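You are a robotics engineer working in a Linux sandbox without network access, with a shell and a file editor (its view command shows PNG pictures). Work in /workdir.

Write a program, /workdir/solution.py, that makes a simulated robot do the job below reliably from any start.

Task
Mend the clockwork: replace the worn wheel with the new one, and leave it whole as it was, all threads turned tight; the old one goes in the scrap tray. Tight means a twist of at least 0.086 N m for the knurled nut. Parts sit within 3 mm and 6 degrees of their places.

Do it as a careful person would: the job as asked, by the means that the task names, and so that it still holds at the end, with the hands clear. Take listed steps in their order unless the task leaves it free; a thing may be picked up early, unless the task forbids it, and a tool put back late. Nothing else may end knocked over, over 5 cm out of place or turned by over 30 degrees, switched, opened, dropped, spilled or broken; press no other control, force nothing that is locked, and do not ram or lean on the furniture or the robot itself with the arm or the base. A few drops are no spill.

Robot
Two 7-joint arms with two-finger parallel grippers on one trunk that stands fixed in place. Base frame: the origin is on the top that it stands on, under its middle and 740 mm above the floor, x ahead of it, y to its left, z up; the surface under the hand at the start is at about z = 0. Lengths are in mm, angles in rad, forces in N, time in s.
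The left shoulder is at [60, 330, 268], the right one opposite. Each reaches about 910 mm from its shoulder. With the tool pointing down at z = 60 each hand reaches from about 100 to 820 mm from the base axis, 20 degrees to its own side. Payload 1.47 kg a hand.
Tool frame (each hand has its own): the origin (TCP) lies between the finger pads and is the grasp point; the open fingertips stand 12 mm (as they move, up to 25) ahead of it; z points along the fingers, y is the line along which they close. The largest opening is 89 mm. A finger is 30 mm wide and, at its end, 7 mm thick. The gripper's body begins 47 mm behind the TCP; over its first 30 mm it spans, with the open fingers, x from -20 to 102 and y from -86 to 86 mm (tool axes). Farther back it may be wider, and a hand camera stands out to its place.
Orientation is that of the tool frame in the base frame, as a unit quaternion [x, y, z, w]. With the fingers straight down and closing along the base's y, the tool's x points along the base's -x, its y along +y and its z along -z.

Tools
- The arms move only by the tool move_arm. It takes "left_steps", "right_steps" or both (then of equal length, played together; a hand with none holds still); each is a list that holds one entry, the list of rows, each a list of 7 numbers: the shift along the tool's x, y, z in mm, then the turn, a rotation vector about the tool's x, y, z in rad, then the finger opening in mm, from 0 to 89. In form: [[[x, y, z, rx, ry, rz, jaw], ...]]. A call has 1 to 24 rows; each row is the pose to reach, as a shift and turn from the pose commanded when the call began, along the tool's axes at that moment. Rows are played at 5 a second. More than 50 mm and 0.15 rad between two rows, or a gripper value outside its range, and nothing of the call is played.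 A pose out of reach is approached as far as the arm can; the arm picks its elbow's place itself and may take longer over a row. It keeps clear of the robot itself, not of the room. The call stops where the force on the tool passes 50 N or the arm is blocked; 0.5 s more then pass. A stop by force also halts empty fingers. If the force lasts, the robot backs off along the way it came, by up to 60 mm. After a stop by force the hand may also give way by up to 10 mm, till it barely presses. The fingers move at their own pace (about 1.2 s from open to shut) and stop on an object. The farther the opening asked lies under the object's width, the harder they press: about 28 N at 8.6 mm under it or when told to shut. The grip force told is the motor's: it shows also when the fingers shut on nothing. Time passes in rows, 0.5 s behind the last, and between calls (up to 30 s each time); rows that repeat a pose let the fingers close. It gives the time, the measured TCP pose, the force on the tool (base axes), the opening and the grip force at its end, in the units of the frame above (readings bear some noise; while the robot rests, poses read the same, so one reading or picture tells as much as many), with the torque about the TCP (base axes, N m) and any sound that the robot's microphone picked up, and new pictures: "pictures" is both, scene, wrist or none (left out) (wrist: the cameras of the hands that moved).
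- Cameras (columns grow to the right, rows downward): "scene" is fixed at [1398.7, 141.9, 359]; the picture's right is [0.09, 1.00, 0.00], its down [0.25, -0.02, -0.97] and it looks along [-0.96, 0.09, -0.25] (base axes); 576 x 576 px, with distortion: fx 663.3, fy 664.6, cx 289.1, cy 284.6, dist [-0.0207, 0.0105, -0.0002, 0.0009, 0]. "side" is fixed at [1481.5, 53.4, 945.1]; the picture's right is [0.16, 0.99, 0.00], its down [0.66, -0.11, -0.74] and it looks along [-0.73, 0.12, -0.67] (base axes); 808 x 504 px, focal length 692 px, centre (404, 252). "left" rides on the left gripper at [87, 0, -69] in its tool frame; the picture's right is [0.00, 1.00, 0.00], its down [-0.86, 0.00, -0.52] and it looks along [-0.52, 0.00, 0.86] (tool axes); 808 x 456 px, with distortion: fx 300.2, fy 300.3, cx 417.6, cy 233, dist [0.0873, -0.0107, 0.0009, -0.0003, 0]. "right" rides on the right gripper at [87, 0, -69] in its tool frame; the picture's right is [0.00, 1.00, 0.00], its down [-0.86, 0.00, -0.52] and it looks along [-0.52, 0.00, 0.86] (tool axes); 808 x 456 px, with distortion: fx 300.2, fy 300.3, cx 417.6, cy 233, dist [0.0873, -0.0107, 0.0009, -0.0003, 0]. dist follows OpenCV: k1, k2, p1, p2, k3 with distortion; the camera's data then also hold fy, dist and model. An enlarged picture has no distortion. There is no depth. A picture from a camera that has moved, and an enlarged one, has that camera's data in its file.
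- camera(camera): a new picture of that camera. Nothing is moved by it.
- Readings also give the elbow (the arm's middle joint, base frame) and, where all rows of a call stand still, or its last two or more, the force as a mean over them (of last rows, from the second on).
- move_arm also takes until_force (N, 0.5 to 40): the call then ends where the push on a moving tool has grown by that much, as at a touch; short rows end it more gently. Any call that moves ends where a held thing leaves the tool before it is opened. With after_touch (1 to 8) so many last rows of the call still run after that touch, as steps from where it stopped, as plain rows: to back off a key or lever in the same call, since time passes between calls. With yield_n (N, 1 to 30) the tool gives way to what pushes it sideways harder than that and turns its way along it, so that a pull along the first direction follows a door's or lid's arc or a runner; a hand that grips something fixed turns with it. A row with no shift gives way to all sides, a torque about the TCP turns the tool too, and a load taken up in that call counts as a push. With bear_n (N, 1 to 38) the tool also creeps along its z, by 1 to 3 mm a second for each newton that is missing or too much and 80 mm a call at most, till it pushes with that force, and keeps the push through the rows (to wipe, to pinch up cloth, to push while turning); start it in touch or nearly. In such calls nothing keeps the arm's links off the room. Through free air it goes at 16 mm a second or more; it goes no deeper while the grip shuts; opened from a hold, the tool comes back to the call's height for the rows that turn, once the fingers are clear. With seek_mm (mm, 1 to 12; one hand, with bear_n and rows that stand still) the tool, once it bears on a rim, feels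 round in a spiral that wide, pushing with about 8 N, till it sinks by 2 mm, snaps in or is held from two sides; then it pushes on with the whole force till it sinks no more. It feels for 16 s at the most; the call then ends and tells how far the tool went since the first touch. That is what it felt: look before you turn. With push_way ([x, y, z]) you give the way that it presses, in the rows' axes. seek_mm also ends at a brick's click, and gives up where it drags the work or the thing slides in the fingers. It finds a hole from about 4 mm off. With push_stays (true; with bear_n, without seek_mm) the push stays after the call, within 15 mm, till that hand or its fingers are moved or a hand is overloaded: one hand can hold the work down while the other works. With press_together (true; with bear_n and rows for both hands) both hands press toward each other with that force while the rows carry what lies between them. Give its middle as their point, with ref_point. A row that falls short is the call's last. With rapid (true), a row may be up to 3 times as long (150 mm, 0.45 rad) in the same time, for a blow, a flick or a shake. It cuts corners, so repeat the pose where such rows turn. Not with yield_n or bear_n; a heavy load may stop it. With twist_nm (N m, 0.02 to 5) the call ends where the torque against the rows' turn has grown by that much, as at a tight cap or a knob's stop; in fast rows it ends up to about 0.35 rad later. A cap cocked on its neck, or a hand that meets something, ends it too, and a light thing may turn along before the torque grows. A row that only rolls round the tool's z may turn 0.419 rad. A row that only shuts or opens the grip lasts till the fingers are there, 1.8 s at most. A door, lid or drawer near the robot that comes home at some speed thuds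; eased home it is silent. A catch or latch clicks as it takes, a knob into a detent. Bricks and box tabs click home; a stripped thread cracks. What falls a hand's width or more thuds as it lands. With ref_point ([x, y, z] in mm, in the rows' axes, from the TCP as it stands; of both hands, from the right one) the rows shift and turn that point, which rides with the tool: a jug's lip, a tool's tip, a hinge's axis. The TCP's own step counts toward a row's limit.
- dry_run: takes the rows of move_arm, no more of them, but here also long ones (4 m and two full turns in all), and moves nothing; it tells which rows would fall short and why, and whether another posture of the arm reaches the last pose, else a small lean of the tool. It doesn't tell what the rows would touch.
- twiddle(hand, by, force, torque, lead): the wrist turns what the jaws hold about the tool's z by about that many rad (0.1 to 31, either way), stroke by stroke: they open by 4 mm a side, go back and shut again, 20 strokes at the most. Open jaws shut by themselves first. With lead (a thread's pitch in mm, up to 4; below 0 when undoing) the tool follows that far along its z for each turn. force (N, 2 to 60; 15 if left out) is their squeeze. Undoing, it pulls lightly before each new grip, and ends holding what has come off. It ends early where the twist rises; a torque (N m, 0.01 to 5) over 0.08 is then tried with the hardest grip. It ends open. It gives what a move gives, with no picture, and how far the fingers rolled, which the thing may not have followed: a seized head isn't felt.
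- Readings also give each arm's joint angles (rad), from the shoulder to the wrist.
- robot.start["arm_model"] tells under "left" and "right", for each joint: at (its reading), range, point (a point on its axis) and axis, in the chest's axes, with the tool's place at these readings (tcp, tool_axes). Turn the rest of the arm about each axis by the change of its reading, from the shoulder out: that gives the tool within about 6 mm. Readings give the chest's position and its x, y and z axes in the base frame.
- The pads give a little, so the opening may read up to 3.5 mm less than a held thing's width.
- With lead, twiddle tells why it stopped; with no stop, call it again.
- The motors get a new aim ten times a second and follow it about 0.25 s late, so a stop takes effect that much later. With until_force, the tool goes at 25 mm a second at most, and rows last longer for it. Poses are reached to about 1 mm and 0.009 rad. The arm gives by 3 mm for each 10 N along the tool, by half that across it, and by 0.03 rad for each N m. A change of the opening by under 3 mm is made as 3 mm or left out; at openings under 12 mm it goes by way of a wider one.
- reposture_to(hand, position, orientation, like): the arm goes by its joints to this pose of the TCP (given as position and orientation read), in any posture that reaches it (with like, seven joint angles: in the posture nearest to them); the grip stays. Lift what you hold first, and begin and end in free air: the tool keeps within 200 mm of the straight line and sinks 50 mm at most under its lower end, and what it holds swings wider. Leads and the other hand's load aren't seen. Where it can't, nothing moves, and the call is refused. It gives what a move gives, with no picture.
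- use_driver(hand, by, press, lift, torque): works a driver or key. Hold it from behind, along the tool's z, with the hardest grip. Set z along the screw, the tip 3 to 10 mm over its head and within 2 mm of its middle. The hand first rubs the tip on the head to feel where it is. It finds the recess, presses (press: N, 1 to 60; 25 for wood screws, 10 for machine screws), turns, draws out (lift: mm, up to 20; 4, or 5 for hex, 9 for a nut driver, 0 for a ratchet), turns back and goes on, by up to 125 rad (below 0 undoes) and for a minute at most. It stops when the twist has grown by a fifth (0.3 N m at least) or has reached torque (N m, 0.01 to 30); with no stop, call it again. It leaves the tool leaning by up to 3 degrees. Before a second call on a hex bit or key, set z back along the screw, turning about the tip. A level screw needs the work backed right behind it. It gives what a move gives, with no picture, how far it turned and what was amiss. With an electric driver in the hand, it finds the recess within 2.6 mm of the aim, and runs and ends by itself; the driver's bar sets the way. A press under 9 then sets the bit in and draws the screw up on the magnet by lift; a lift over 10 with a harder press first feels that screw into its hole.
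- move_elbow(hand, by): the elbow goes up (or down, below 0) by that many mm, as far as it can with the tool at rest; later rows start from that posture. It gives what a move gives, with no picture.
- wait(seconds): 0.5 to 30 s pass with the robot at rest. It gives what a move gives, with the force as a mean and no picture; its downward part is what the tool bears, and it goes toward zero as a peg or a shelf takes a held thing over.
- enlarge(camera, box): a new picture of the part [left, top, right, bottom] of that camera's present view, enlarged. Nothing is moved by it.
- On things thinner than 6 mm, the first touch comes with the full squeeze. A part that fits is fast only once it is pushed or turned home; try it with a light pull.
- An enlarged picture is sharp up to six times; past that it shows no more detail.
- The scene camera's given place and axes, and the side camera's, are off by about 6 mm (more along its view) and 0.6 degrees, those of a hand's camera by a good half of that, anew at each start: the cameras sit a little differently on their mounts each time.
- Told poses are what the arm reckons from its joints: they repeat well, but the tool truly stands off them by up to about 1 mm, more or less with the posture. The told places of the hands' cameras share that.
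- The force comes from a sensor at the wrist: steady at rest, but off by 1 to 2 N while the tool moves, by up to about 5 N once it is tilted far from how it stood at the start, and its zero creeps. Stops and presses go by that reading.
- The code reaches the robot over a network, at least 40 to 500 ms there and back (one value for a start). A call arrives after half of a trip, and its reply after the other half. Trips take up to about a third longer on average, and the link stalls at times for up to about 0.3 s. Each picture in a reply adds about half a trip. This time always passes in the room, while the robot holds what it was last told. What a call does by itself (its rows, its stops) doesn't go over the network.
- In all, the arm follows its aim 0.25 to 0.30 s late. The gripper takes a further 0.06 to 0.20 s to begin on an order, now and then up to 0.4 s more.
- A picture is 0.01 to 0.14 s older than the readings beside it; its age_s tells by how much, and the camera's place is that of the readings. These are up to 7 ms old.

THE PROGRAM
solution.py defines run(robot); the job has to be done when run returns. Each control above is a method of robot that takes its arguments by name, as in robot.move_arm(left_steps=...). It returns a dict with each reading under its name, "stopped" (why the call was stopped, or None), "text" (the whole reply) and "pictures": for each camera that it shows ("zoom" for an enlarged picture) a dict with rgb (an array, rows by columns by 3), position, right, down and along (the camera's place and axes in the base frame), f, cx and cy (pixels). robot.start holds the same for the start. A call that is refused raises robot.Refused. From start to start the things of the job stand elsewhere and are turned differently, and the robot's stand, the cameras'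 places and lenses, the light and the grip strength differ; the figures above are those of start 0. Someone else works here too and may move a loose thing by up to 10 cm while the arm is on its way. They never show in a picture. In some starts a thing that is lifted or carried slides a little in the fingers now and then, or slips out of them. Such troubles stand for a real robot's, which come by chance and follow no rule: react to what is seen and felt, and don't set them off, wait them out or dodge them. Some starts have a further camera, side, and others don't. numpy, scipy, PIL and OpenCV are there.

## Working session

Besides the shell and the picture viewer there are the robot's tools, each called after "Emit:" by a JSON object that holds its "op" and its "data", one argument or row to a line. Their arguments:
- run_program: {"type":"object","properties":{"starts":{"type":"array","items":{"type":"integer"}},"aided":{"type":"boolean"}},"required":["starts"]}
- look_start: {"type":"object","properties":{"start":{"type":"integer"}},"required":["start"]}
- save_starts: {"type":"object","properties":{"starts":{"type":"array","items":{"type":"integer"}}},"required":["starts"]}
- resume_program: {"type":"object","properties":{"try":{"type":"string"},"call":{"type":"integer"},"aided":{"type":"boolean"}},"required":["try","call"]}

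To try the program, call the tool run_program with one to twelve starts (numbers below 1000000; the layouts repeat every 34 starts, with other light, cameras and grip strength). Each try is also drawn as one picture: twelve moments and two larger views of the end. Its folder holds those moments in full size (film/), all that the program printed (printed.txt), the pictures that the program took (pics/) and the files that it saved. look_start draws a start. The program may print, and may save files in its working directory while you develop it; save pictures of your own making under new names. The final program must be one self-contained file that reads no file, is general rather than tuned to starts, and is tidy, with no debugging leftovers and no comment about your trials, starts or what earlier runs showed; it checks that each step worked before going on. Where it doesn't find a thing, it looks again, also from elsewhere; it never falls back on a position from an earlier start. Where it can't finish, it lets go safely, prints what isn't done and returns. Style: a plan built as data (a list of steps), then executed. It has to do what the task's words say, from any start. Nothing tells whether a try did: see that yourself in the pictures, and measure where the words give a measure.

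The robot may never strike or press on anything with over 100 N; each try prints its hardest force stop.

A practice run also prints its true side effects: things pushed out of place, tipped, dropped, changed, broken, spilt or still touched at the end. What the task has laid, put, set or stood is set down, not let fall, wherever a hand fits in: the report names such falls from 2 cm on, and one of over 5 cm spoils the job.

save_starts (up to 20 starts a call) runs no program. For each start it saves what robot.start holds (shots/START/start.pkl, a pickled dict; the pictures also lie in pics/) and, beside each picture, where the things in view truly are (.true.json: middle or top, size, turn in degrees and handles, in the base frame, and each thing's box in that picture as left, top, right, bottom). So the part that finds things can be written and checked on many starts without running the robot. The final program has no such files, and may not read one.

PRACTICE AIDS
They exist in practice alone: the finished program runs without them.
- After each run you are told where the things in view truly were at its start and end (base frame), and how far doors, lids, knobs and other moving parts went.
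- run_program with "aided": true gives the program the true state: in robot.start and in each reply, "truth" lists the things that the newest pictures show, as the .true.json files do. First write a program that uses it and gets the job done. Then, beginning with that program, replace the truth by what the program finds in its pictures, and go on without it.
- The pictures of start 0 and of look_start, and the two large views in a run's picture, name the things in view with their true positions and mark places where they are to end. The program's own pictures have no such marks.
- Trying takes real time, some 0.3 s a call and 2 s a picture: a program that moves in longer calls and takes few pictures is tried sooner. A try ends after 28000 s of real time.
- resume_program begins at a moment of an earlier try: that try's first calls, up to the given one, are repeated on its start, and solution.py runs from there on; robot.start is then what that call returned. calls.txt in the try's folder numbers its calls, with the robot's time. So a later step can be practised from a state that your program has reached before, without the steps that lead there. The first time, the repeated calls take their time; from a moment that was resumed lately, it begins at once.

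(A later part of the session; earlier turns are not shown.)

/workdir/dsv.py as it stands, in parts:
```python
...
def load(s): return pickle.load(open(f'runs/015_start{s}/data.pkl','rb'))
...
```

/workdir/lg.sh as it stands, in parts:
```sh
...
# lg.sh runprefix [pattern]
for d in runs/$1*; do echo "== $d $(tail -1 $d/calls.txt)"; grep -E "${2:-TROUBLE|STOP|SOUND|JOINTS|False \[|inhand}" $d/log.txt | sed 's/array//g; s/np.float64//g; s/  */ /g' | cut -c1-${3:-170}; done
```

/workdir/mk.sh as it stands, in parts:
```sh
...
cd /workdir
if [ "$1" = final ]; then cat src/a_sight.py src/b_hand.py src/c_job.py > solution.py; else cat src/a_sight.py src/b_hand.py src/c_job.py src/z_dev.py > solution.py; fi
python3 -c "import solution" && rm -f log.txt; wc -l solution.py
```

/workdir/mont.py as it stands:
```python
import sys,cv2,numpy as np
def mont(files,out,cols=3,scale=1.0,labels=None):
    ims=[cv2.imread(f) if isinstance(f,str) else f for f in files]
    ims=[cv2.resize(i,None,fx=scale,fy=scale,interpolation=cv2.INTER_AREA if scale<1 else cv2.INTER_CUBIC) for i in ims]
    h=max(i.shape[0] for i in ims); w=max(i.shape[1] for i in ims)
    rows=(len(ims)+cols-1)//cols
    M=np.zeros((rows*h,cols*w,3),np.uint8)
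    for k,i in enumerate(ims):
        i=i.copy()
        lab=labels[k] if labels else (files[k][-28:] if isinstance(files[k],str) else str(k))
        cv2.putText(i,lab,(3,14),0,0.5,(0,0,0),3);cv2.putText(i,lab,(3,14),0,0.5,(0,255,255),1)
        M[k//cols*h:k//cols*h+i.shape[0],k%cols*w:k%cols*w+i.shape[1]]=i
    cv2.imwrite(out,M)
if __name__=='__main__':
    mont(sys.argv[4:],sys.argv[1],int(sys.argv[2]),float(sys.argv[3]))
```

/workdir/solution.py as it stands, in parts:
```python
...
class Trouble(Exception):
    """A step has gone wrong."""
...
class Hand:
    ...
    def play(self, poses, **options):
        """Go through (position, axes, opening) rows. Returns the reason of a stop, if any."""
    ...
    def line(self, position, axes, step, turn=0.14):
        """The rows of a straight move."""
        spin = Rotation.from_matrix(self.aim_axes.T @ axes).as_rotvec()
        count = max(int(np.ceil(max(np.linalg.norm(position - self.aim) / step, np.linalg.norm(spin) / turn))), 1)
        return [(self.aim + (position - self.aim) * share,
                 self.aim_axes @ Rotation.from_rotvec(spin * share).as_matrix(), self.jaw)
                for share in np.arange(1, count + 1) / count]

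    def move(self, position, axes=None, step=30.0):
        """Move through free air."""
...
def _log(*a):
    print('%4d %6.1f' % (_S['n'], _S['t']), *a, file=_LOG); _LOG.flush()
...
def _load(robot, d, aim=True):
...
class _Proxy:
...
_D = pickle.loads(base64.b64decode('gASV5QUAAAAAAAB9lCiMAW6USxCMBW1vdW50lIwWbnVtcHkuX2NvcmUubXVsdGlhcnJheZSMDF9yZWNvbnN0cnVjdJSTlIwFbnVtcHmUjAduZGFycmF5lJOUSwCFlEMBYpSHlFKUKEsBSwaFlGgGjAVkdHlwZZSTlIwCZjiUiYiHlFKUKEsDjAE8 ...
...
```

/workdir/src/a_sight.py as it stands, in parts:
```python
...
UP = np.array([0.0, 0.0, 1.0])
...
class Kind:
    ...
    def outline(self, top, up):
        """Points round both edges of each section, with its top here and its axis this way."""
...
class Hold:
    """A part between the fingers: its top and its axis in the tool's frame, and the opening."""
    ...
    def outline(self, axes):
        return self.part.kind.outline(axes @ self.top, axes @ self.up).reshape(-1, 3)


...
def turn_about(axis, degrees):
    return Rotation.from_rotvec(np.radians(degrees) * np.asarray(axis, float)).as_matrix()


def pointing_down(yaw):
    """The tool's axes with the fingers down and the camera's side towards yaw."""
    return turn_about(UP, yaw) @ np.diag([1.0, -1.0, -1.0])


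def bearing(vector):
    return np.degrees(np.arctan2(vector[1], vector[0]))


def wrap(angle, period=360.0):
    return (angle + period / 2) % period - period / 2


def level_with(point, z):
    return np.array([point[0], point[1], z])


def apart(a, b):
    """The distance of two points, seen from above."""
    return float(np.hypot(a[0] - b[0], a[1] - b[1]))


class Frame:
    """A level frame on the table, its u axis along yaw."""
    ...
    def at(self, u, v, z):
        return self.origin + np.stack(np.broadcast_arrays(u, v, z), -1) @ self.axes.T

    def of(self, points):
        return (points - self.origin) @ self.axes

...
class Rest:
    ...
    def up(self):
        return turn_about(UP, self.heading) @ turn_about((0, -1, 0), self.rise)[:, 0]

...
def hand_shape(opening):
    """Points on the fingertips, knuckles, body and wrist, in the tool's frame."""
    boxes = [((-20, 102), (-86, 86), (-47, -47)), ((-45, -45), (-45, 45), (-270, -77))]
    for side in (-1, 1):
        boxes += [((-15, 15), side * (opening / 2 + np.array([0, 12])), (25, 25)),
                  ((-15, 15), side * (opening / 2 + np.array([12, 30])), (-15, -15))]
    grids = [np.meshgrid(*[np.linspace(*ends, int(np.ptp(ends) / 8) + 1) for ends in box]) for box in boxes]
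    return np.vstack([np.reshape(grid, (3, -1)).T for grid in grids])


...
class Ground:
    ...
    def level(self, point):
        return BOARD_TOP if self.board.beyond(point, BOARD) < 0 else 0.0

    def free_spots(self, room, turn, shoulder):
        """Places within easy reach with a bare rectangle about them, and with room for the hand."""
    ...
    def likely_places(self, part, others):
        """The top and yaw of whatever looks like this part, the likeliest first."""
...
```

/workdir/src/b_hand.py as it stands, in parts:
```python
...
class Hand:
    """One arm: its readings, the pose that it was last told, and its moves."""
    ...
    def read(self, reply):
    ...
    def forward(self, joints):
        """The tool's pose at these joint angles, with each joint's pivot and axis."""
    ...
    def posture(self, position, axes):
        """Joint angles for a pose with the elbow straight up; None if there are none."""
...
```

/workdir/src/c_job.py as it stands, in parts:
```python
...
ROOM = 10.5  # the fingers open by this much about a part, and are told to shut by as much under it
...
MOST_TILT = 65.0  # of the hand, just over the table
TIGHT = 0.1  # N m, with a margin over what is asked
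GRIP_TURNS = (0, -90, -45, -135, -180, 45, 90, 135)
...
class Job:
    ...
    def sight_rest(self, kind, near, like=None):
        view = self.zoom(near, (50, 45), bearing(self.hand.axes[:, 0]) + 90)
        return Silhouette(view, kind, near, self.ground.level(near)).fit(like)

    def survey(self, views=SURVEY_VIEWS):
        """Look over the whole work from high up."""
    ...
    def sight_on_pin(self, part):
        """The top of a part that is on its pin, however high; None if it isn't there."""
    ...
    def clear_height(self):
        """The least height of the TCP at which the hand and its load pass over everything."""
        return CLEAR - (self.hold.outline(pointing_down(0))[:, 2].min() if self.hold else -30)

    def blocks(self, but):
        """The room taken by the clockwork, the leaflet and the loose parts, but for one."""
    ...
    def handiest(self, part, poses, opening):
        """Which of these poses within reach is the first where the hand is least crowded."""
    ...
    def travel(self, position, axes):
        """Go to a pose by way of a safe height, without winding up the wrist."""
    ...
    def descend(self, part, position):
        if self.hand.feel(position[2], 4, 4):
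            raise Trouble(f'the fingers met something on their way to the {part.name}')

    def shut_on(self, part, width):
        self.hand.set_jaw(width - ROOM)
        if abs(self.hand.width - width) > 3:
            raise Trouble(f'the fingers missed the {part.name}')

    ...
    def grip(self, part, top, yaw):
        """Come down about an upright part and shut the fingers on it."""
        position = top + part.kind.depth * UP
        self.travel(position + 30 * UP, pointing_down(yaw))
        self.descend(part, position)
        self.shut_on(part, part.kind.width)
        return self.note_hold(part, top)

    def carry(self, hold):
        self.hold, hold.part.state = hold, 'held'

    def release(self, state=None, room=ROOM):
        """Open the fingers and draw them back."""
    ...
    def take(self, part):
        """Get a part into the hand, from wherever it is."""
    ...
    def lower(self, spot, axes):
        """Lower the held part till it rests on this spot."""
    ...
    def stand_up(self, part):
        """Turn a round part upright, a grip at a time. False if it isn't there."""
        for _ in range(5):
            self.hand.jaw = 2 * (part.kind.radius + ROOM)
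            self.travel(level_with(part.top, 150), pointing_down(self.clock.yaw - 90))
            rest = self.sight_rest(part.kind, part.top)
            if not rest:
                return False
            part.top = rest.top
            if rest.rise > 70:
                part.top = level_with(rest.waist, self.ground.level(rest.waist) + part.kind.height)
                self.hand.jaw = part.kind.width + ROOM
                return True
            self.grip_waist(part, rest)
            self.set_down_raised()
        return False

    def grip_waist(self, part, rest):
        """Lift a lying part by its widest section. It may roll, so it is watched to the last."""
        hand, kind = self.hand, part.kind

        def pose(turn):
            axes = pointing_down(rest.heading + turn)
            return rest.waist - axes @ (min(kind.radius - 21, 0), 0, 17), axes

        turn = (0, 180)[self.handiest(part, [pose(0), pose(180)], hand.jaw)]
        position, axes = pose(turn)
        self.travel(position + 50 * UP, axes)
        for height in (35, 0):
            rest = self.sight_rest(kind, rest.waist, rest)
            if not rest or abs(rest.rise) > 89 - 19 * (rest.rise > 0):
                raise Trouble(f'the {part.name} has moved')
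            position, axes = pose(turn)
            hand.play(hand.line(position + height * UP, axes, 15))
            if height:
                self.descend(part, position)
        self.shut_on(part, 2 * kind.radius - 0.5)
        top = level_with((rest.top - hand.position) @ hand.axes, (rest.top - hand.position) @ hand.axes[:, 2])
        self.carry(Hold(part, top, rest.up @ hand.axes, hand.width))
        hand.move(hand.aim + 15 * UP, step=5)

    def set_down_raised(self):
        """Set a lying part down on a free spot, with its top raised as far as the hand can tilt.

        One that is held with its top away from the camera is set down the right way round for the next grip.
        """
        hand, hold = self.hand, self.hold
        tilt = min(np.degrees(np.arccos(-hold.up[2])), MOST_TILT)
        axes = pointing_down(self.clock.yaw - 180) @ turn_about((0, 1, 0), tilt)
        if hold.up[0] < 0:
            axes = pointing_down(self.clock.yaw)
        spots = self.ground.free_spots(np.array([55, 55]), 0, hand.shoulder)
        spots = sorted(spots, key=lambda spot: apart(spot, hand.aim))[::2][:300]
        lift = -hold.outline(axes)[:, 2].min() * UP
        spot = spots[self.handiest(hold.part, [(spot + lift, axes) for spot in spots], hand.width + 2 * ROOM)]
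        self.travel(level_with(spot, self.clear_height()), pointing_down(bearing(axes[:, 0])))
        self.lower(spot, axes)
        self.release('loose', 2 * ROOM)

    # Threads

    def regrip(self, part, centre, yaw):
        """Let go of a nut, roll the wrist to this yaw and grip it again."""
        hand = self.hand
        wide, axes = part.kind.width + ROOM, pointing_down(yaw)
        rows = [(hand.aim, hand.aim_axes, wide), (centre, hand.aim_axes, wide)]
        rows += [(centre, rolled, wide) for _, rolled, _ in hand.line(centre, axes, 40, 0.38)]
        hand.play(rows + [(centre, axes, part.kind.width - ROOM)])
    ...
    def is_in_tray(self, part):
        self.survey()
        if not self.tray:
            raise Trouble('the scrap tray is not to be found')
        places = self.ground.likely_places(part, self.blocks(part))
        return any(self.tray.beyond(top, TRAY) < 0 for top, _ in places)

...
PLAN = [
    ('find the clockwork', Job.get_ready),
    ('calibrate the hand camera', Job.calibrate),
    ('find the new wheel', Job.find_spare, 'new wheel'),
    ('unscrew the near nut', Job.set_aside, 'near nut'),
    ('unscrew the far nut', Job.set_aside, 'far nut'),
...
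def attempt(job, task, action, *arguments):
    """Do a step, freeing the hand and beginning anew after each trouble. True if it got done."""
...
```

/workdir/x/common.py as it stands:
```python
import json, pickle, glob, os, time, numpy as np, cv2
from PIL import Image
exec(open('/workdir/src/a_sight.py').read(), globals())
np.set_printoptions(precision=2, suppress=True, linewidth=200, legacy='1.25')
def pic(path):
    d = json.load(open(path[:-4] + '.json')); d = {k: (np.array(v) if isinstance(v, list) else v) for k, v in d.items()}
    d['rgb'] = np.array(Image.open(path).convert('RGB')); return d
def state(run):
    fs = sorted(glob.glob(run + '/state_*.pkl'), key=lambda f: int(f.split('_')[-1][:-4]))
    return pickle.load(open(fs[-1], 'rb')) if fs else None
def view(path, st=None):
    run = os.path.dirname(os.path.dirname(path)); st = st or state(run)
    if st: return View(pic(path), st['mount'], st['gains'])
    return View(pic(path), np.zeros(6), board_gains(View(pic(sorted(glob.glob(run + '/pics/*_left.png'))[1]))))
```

```bash
cd /workdir && sed 's/array//g; s/np.float64//g; s/  */ /g' runs/021_start200/log.txt | cut -c1-170; cat runs/021_start200/printed.txt
```

```text
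 0 31.5 STEP search
 3 35.8 places new wheel [([-159.05, -64.13])]
 5 38.4 rest (([-160.52, -58.75, 27.12]), -81, -54)
 5 38.4 handiest 0 of 2 [-160.52 -58.75 44.12]
 8 41.6 rest (([-161.51, -53.06, 27.24]), -81, -53)
 10 45.2 feel to 44.2 False p [527.8 92.7 43.9] e [-0.31 -0.08 -0.34] F [ 0. -0.1 0.1] Tz 0.0 w 66.0
 11 45.2 rest (([-163.02, -45.27, 27.1 ]), -80, -53)
 13 47.6 jaw 34 p [521.5 97. 44.4] e [-0.03 -0.23 0.3 ] F [0.1 0.1 0.1] Tz 0.0 w 44.9 gf 27.7
 14 49.0 WAIST [ 8.16 -0.19 28.55] [ 0.6 -0. 0.8] 44.9
 14 49.0 handiest 10 of 289 [-278. -79. 29.84]
 18 58.4 JOINTS [-0.066, 0.862, 0.475, 1.59, 0.637, 1.391, -2.327]
 19 61.2 feel to 41.8 False p [473.2 1.5 41.4] e [-0.15 -0.28 -0.44] F [ 1.5 -0.2 -1.1] Tz -0.17 w 44.9
 20 63.9 feel to 24.8 True p [473.4 1.2 33.2] e [ 0.05 -0.58 0. ] F [ 1.6 -0.5 0.1] Tz -0.17 w 44.9
 21 63.9 rings 0.21
 21 63.9 sight None
 21 63.9 shift new wheel [inf inf inf]
 21 63.9 lower new wheel [-278. -79. 0.] p [473.4 1.2 33.2] e [ 0.05 -0.58 0. ] F [ 1.6 -0.5 0.1] Tz -0.17 w 44.9
 22 65.2 jaw 66 p [473.4 1.2 33.1] e [ 0.05 -0.58 -0.1 ] F [ 1.6 -0.3 -0.5] Tz -0.19 w 66.0 gf 0.2
 23 66.6 JOINTS [-0.075, 0.984, 0.445, 1.473, 0.583, 1.421, -2.351]
 23 66.6 RAISED [-0.075, 0.984, 0.445, 1.473, 0.583, 1.421, -2.351]
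 26 71.7 rest (([-267.09, -79.23, 21.04]), -178, 33)
 26 71.7 handiest 0 of 2 [-267.09 -79.23 38.04]
 29 76.6 rest (([-267.79, -78.51, 22.16]), -179, 37)
 31 80.0 feel to 39.2 False p [470.9 -0.2 39.2] e [0.02 0.12 0.04] F [ 0. -0.4 0.2] Tz 0.0 w 66.0
 32 80.0 rest (([-267.92, -78.88, 20.9 ]), -181, 33)
 34 82.5 jaw 34 p [470.9 -0.5 37.5] e [-0.15 0.17 -0.4 ] F [0. 0.1 0.7] Tz 0.0 w 45.2 gf 26.9
 35 83.9 WAIST [11.8 -0.22 9.03] [ 0.84 0. -0.54] 45.2
 35 83.9 handiest 0 of 289 [-278. -79. 35.98]
 40 93.4 feel to 48.0 False p [474.1 2.1 47.8] e [ 0.44 -0.08 -0.18] F [ 1.4 -0.3 -0.8] Tz -0.15 w 45.2
 41 96.2 feel to 31.0 True p [474.3 1.9 38.6] e [ 0.64 -0.28 0. ] F [ 1.5 -0.4 -0.1] Tz -0.13 w 45.2
 41 96.2 lower new wheel [-278. -79. 0.] p [474.3 1.9 38.6] e [ 0.64 -0.28 0. ] F [ 1.5 -0.4 -0.1] Tz -0.13 w 45.2
 42 97.4 jaw 66 p [474.3 1.9 38.5] e [ 0.64 -0.28 -0.1 ] F [ 1.3 -0.1 -0.5] Tz -0.13 w 66.0 gf 0.0
 43 98.8 JOINTS [-0.103, 0.885, 0.506, 1.576, 0.499, 1.3, -2.293]
 43 98.8 RAISED [-0.103, 0.885, 0.506, 1.576, 0.499, 1.3, -2.293]
 46 103.6 rest (([-277.62, -78.33, 27.38]), -39, 87)
 46 103.6 handiest 0 of 8 [-277.62 -78.33 55.5 ]
 48 107.5 rings 0.71
 48 107.5 sight (([-277.55, -78.07, 41. ]), ([0.07, 0.26, 0. ]), 45.0)
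 50 108.9 rings 0.67
 50 108.9 sight (([-277.98, -78.14, 41. ]), ([-0.43, -0.07, 0. ]), 45.0)
 50 108.9 pinpoint new wheel True [463.41 -7.26 41. ]
 50 108.9 STEP take the hand clear
```

View /workdir/runs/021_start200/film.png

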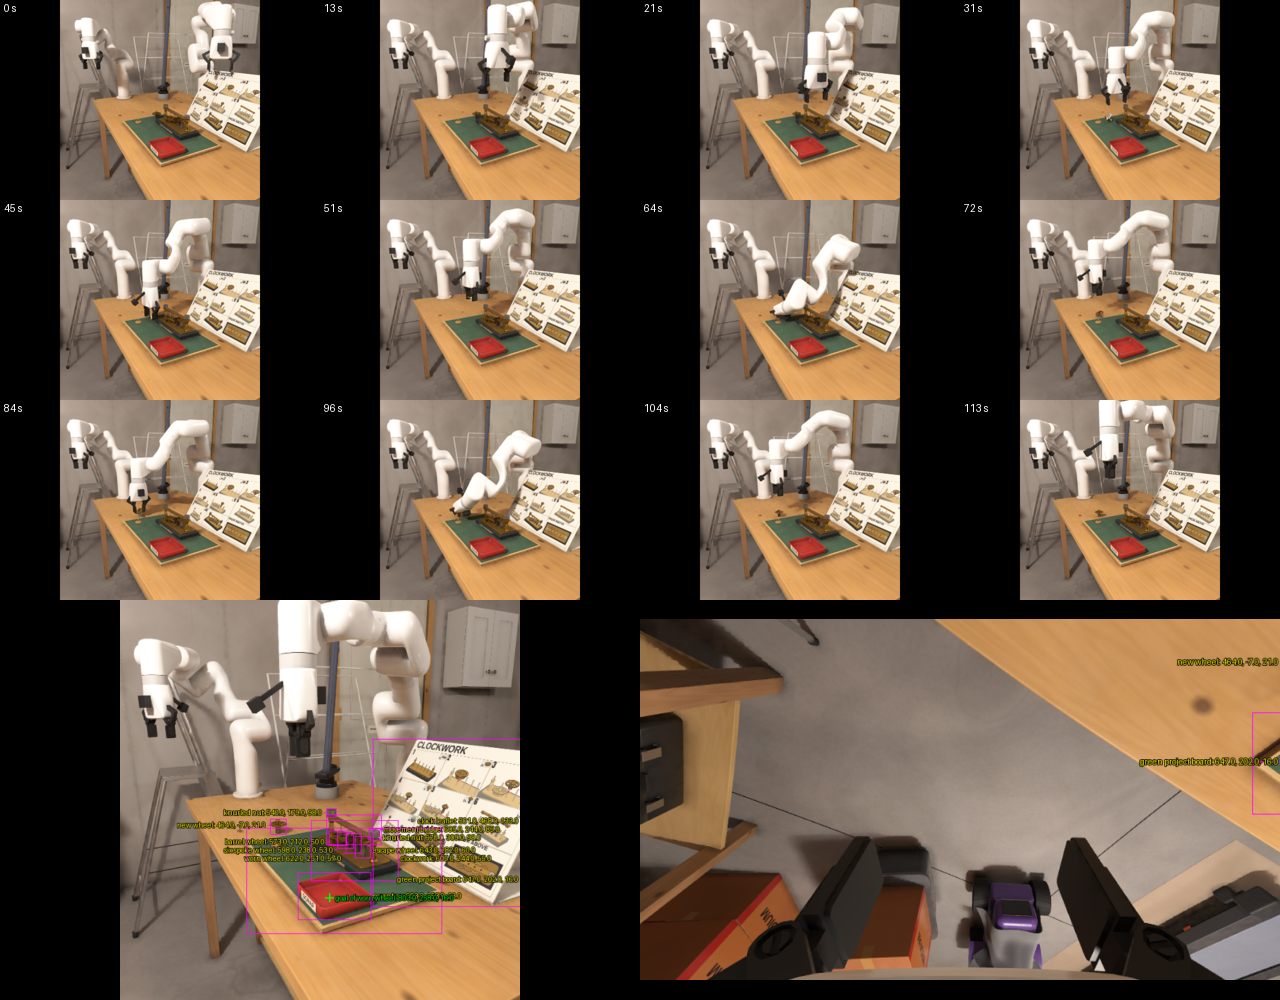

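```bash
cd /workdir && cat > x/t14.py <<'EOF'
exec(open('/workdir/x/common.py').read())
for f in ('b_hand', 'c_job'): exec(open('/workdir/src/%s.py' % f).read())
import types
st = pickle.load(open('shots/30/start.pkl', 'rb'))
h = Hand(types.SimpleNamespace(start=st), 'left')
clock = Frame((605, 244), 45)
for q in ([-0.075, 0.984, 0.445, 1.473, 0.583, 1.421, -2.351],):
    tcp, tool, piv, sp = h.forward(np.array(q))
    print(clock.of(tcp)); print(clock.of(piv))
for origin in ((605, 244), (534, 315), (534, 244), (428, 279), (463, 244)):
    clock = Frame(origin, 45)
    for name, yaw, spots in (('-u', -135, [(-280, -80), (-350, -120)]), ('+u', 45, [(-280, -80), (-120, -130)])):
        for s in spots:
            axes = pointing_down(yaw) @ turn_about((0, 1, 0), 65)
            q = h.posture(clock.at(*s, 30), axes)
            if q is None: print(origin, name, s, None); continue
            piv = h.forward(q)[2]
            print(origin, name, s, q, 'wrist', clock.of(piv[5]), piv[5], 'flange', clock.of(piv[6]))
EOF
python3 x/t14.py; ls runs/021_start200/film; python3 mont.py /tmp/m1.png 2 1.6 runs/021_start200/film/06*.png runs/021_start200/film/09*.png
```

```text
[-232.8   -78.25   48.1 ]
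[[-324.56  446.33  267.8 ]
 [-324.56  446.33  267.8 ]
 [-139.56  287.15  430.04]
 [-134.46  252.9   390.56]
 [ -31.92  -24.52  201.28]
 [ -31.92  -24.52  201.28]
 [ -97.15  -78.37  111.65]]
(605, 244) -u (-280, -80) [ 0.32  0.91  0.    1.55  0.95  1.5  -2.54] wrist [-82.77 -36.82 191.07] [572.51 159.44 191.07] flange [-144.26  -79.96   93.37]
(605, 244) -u (-350, -120) [ 0.46  0.93  0.    1.5   1.05  1.43 -2.47] wrist [-151.58  -72.92  188.5 ] [549.38  85.26 188.5 ] flange [-214.27 -119.92   93.38]
(605, 244) +u (-280, -80) [ 1.09  0.82  0.    1.72 -1.08  1.38  2.56] wrist [-476.89  -38.05  191.8 ] [ 294.69 -120.11  191.8 ] flange [-415.73  -79.99   93.37]
(605, 244) +u (-120, -130) [ 0.77  0.88  0.    1.61 -1.3   1.22  2.45] wrist [-319.02  -81.17  187.23] [436.81 -38.98 187.23] flange [-255.72 -129.93   93.4 ]
(534, 315) -u (-280, -80) [ 0.24  0.69  0.    1.94  0.9   1.43 -2.71] wrist [-85.54 -48.3  197.  ] [507.67 220.36 197.  ] flange [-144.27  -79.96   93.39]
(534, 315) -u (-350, -120) [ 0.41  0.7   0.    1.93  1.04  1.36 -2.66] wrist [-154.85  -84.94  195.55] [484.56 145.44 195.55] flange [-214.27 -119.93   93.41]
(534, 315) +u (-280, -80) [ 1.15  0.61  0.    2.11 -1.07  1.32  2.73] wrist [-474.23  -49.69  197.51] [233.81 -55.47 197.51] flange [-415.74  -80.01   93.36]
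(534, 315) +u (-120, -130) [ 0.76  0.65  0.    2.03 -1.39  1.17  2.65] wrist [-315.45  -93.78  194.9 ] [377.26  25.63 194.9 ] flange [-255.74 -130.01   93.36]
(534, 244) -u (-280, -80) [ 0.38  0.74  0.    1.86  1.01  1.39 -2.64] wrist [-84.53 -43.54 194.85] [505.02 153.44 194.85] flange [-144.26  -79.95   93.39]
(534, 244) -u (-350, -120) [ 0.54  0.77  0.    1.81  1.13  1.33 -2.58] wrist [-153.52  -79.43  192.73] [481.61  79.28 192.73] flange [-214.25 -119.89   93.42]
(534, 244) +u (-280, -80) [ 1.21  0.75  0.    1.84 -0.99  1.41  2.64] wrist [-475.54  -43.38  194.7 ] [ 228.42 -122.93  194.7 ] flange [-415.74  -80.01   93.36]
(534, 244) +u (-120, -130) [ 0.87  0.76  0.    1.83 -1.26  1.25  2.56] wrist [-316.87  -88.14  191.84] [372.26 -42.39 191.84] flange [-255.74 -130.01   93.36]
(428, 279) -u (-280, -80) [ 0.41  0.52  0.    2.28  1.08  1.28 -2.81] wrist [-86.71 -55.39 199.52] [405.85 178.52 199.52] flange [-144.26  -79.98   93.36]
(428, 279) -u (-350, -120) [ 0.61  0.55  0.    2.22  1.25  1.23 -2.76] wrist [-156.09  -91.42  198.18] [382.28 103.99 198.18] flange [-214.26 -119.98   93.36]
(428, 279) +u (-280, -80) [ 1.41  0.62  0.    2.08 -0.84  1.41  2.78] wrist [-473.61  -53.23  198.83] [130.75 -93.53 198.83] flange [-415.73  -80.     93.37]
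(428, 279) +u (-120, -130) [ 1.01  0.58  0.    2.17 -1.2   1.25  2.74] wrist [-314.09 -100.07  197.75] [276.67 -13.85 197.75] flange [-255.67 -129.95   93.43]
(463, 244) -u (-280, -80) [ 0.45  0.6   0.    2.12  1.09  1.3  -2.73] wrist [-85.91 -49.7  197.83] [437.4  148.11 197.83] flange [-144.33  -79.87   93.6 ]
(463, 244) -u (-350, -120) [ 0.63  0.64  0.    2.05  1.23  1.25 -2.67] wrist [-154.96  -85.58  195.77] [413.94  73.91 195.77] flange [-214.26 -119.98   93.36]
(463, 244) +u (-280, -80) [ 1.35  0.71  0.    1.92 -0.88  1.44  2.71] wrist [-474.54  -48.05  196.85] [ 161.43 -125.52  196.85] flange [-415.74  -80.01   93.36]
(463, 244) +u (-120, -130) [ 0.99  0.67  0.    1.99 -1.19  1.28  2.65] wrist [-315.31  -94.32  195.19] [306.74 -45.65 195.19] flange [-255.72 -129.99   93.38]
00_0s.png
01_13s.png
02_21s.png
03_31s.png
04_45s.png
05_51s.png
06_64s.png
07_72s.png
08_84s.png
09_96s.png
10_104s.png
11_113s.png
```

View /tmp/m1.png

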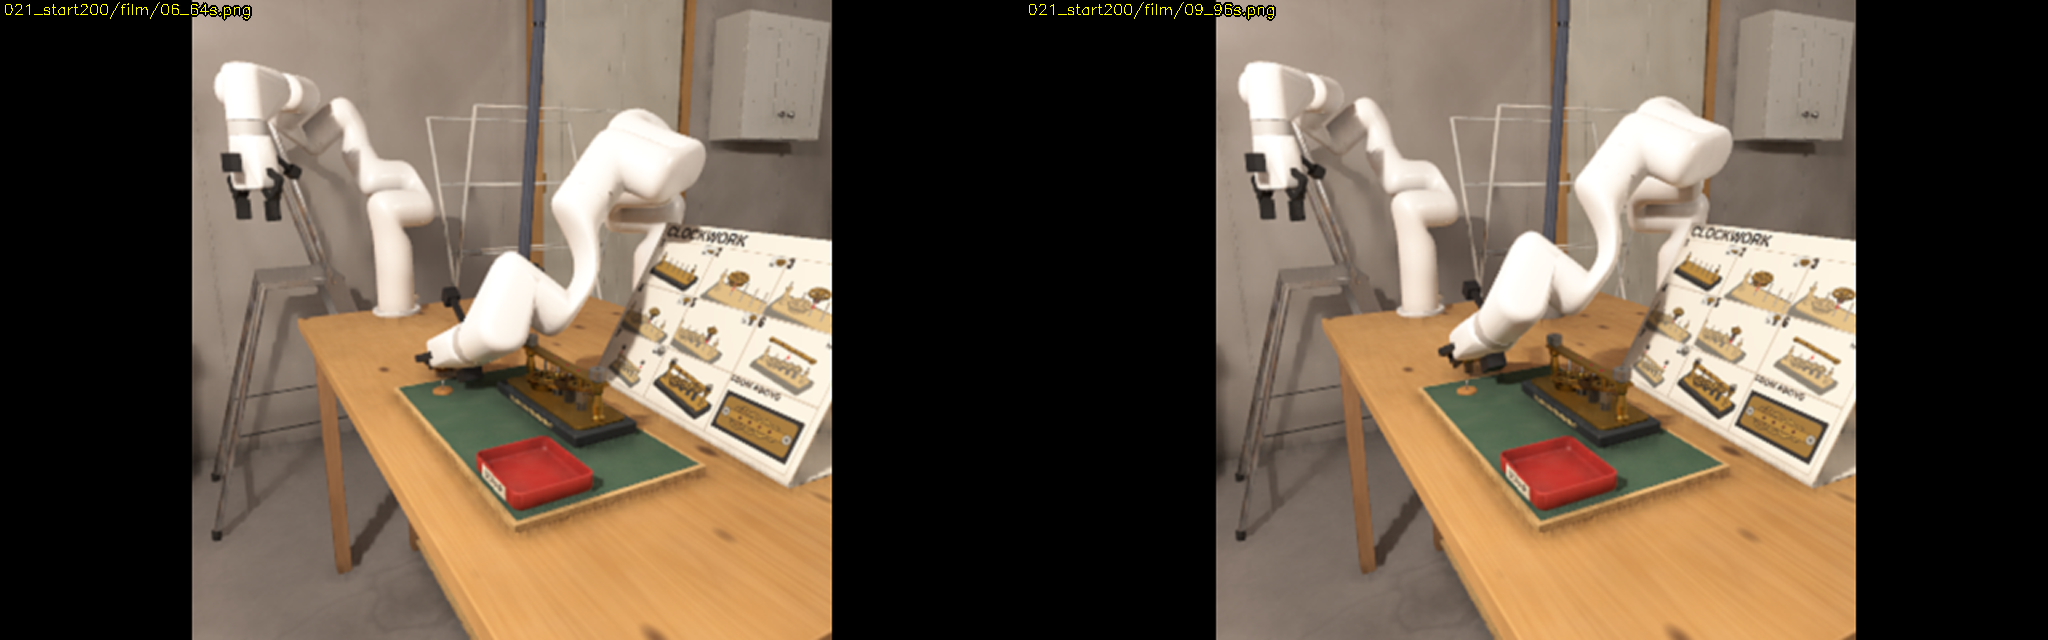

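```bash
cd /workdir && python3 - <<'EOF'
p='src/c_job.py'; s=open(p).read()
def rep(a,b,cnt=1):
    global s
    assert s.count(a)>=1, a
    s=s.replace(a,b,cnt)
i=s.index("    def grip_waist"); j=s.index("    # Threads")
s=s[:i]+'''    def grip_waist(self, part, rest):
        """Lift a lying part by its widest section. It may roll, so it is watched to the last."""
        hand, kind = self.hand, part.kind
        waist = np.array([min(kind.radius - 21, 0), 0, 17])
        ways = [pointing_down(rest.heading + turn) for turn in (0, 180)]
        axes = ways[self.handiest(part, [(rest.waist - way @ waist, way) for way in ways], hand.jaw)]
        self.travel(rest.waist - axes @ waist + 50 * UP, axes)
        for height in (35, 0):
            rest = self.sight_rest(kind, rest.waist, rest)
            if not rest or rest.rise > UPRIGHT:
                raise Trouble(f'the {part.name} has moved')
            axes = turn_about(UP, np.clip(wrap(rest.heading - bearing(axes[:, 0]), 180), -15, 15)) @ axes
            position = rest.waist - axes @ waist
            hand.play(hand.line(position + height * UP, axes, 15))
            if height:
                self.descend(part, position)
        self.shut_on(part, 2 * kind.radius)
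        self.carry(Hold(part, (rest.top - hand.position) @ hand.axes, rest.up @ hand.axes, hand.width))
        hand.move(hand.aim + 15 * UP, step=5)

    def set_down_raised(self):
        """Set a lying part down on the open table, its top raised as far as the hand can tilt.

        The hand tilts only with its camera's side up. A part that is held the
        other way round is set down as it is, ready for a better grip.
        """
        hand, hold = self.hand, self.hold
        tilt = min(np.degrees(np.arccos(-hold.up[2])), MOST_TILT)
        axes = pointing_down(self.clock.yaw - 180) @ turn_about((0, 1, 0), tilt)
        if hold.up[0] < -0.25:
            axes = pointing_down(self.clock.yaw)
        spots = self.ground.free_spots(np.array([55, 55]), 0, hand.shoulder)
        spots = sorted(spots, key=lambda spot: apart(spot, self.clock.at(*OPEN_TABLE, 0)))[:600:3]
        lift = -hold.outline(axes)[:, 2].min() * UP
        poses = [(spot + lift, axes) for spot in spots]
        spot = spots[self.handiest(hold.part, poses, hand.width + 2 * ROOM)]
        self.travel(level_with(spot, self.clear_height()), pointing_down(bearing(axes[:, 0])))
        self.lower(spot, axes)
        self.release('loose', 2 * ROOM)

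'''+s[j:]
rep("rest.rise > 70:","rest.rise > UPRIGHT:")
rep("TIGHT = 0.1","UPRIGHT = 70.0  # a part whose axis rises more steeply stands\nOPEN_TABLE = (-350, -110)\nTIGHT = 0.1")
open(p,'w').write(s)
p='src/a_sight.py'; s=open(p).read()
rep("""((-45, -45), (-45, 45), (-270, -77))]""","""((-45, -45), (-45, 45), (-200, -77)),
             ((-45, -45), (-120, 120), (-290, -200))]""")
open(p,'w').write(s)
EOF
cat > tb.sh <<'EOF'
#!/bin/bash
# tb.sh experiment.py state.pkl... : dev build that goes on from saved states (_D, in order)
cd /workdir; ./mk.sh >/dev/null; e=$1; shift
python3 - "$@" <<'PY' >> solution.py
import sys, base64
print("import base64\n_D = [pickle.loads(base64.b64decode(b)) for b in %r]" % [base64.b64encode(open(f, 'rb').read()).decode() for f in sys.argv[1:]])
print("def _mine(robot): return min(_D, key=lambda d: np.linalg.norm(d['aim'][0] - robot.start['left_position']))")
PY
cat $e >> solution.py; python3 -c "import solution" && rm -f log.txt
EOF
cat > x/e3.py <<'EOF'
def lay(j, part, u, v, turn=-180, tilt=65):
    spot = j.clock.at(u, v, 0); spot[2] = j.ground.level(spot)
    j.travel(level_with(spot, j.clear_height()), pointing_down(j.clock.yaw + turn))
    j.lower(spot, pointing_down(j.clock.yaw + turn) @ turn_about((0, 1, 0), tilt)); j.release('loose', 30)
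def run(robot):
    d = _mine(robot); j = _load(_Proxy(robot), d); j.survey()
    if d is _D[0]:
        part = j.parts['escape wheel']
        j.take(part); lay(j, part, -380, -130)
        j.hand.jaw = 58
        j.travel(level_with(part.top, 150), pointing_down(j.clock.yaw - 90)); rest = j.sight_rest(part.kind, part.top)
        rest2 = replace(rest)
        hd = Job.handiest; Job.handiest = lambda s, p, poses, o: 1
        j.grip_waist(part, rest); Job.handiest = hd
        _log('HOLD', j.hold.up)
        lay(j, part, -380, -130)
        attempt(j, 'search', Job.search, part)
        j.travel(j.clock.at(23.6, 0, 132), pointing_down(j.clock.yaw)); j.sight_on_pin(j.parts['new wheel']); j.sight_on_pin(part)
        _log('TRAY', j.is_in_tray(j.parts['worn wheel']))
    else:
        part = j.parts['far nut']
        j.take(part); lay(j, part, -380, -130, tilt=68)
        for turn in (-90, -180, 0):
            j.hand.jaw = 45
            j.travel(level_with(part.top, 90), pointing_down(j.clock.yaw + turn)); rest = j.sight_rest(part.kind, part.top)
        j.survey()
        j.ground.likely_places(part, j.blocks(part))
        rest.heading += 180 * (abs(wrap(rest.heading - j.clock.yaw)) < 90)
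        j.grip_waist(part, rest); j.set_down_raised()
        attempt(j, 'search', Job.search, part)
        attempt(j, *PLAN[-3])
    attempt(j, *PLAN[-1])
EOF
./tb.sh x/e3.py runs/020_start205/state_8.pkl runs/020_start207/state_11.pkl; python3 -c "
import pickle
for f in ('runs/020_start205/state_8.pkl','runs/020_start207/state_11.pkl'): print(pickle.load(open(f,'rb'))['n'])"
```

```text
199
364
```

Emit:
{"op": "resume_program", "data": {
  "try": "020_start205",
  "call": 199
}}

```text
start 205: the program ran to its end; ended at 611 s after 134 calls; force stops 0; side effects: none; picture: runs/022_start205/film.png
truly, at the start (base frame, mm): barrel wheel middle [502.0, 212.0, 50.0], turned 45.0 degrees; six spoke wheel middle [527.0, 238.0, 53.0], turned 45.0 degrees; escape wheel middle [572.0, 282.0, 60.0], turned 45.0 degrees; new wheel middle [521.0, 79.0, 33.0], turned 89.0 degrees; movement bridge middle [534.0, 244.0, 85.0], turned 45.0 degrees; knurled nut middle [469.0, 179.0, 98.0], turned 45.0 degrees; knurled nut middle [599.0, 309.0, 98.0], turned 45.0 degrees; worn wheel middle [551.0, 261.0, 57.0], turned 45.0 degrees; scrap tray top [672.0, 191.0, 16.0], turned -71.0 degrees; clock leaflet middle [349.0, 448.0, 133.0], turned 56.0 degrees; clockwork middle [534.0, 244.0, 55.0], turned 45.0 degrees; green project board middle [576.0, 202.0, 16.0], turned 45.0 degrees; scrap tray middle [672.0, 191.0, 23.0], turned -71.0 degrees
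truly, at the end (base frame, mm): barrel wheel middle [502.0, 212.0, 50.0], turned 45.0 degrees; six spoke wheel middle [527.0, 238.0, 53.0], turned 45.0 degrees; escape wheel middle [359.0, -82.0, 24.0], turned 55.0 degrees; new wheel middle [521.0, 79.0, 33.0], turned 89.0 degrees; movement bridge middle [368.0, 39.0, 6.0], turned -45.0 degrees; knurled nut middle [548.0, 116.0, 20.0], turned 98.0 degrees; knurled nut middle [585.0, 153.0, 20.0], turned 98.0 degrees; worn wheel middle [662.0, 193.0, 37.0], turned 1.0 degrees; scrap tray top [672.0, 191.0, 16.0], turned -71.0 degrees; clockwork middle [534.0, 244.0, 55.0], turned 45.0 degrees; scrap tray middle [672.0, 191.0, 23.0], turned -71.0 degrees; green project board middle [576.0, 202.0, 16.0], turned 45.0 degrees
search: the left hand did not get where it was sent (stopped in row 10 (left hand): the arm was blocked (forearm on something outside); the commanded pose is now the measured one)
```

Emit:
{"op": "resume_program", "data": {
  "try": "020_start207",
  "call": 364
}}

```text
start 207: the program crashed; ended at 689 s after 43 calls; force stops 0; side effects: none; picture: runs/023_start207/film.png
truly, at the start (base frame, mm): barrel wheel middle [431.0, 212.0, 50.0], turned 45.0 degrees; six spoke wheel middle [457.0, 238.0, 53.0], turned 45.0 degrees; escape wheel middle [501.0, 282.0, 60.0], turned 45.0 degrees; new wheel middle [372.0, 58.0, 33.0], turned -149.0 degrees; movement bridge middle [463.0, 244.0, 85.0], turned 45.0 degrees; knurled nut middle [398.0, 179.0, 98.0], turned 45.0 degrees; knurled nut middle [528.0, 309.0, 98.0], turned 45.0 degrees; worn wheel middle [480.0, 261.0, 57.0], turned 45.0 degrees; scrap tray top [661.0, 258.0, 16.0], turned 45.0 degrees; clock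 leaflet middle [323.0, 499.0, 133.0], turned 29.0 degrees; clockwork middle [463.0, 244.0, 55.0], turned 45.0 degrees; green project board middle [506.0, 202.0, 16.0], turned 45.0 degrees; scrap tray middle [661.0, 258.0, 23.0], turned 45.0 degrees
truly, at the end (base frame, mm): barrel wheel middle [431.0, 212.0, 50.0], turned 45.0 degrees; six spoke wheel middle [457.0, 238.0, 53.0], turned 45.0 degrees; escape wheel middle [501.0, 282.0, 60.0], turned 49.0 degrees; new wheel middle [480.0, 261.0, 57.0], turned -150.0 degrees; movement bridge middle [463.0, 243.0, 85.0], turned 45.0 degrees; knurled nut middle [471.0, 108.0, 20.0], turned 96.0 degrees; knurled nut middle [289.0, -114.0, 12.0], turned -45.0 degrees; worn wheel middle [653.0, 258.0, 37.0], turned 0.0 degrees; scrap tray top [661.0, 258.0, 16.0], turned 45.0 degrees; green project board middle [506.0, 201.0, 16.0], turned 45.0 degrees
Traceback (most recent call last):
  File "solution.py", line 1433, in run
    j.grip_waist(part, rest); j.set_down_raised()
    ~~~~~~~~~~~~^^^^^^^^^^^^
  File "solution.py", line 1326, in g
    r = f(self, *a, **k)
  File "solution.py", line 1078, in grip_waist
    raise Trouble(f'the {part.name} has moved')
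<run_path>.Trouble: the far nut has moved
```

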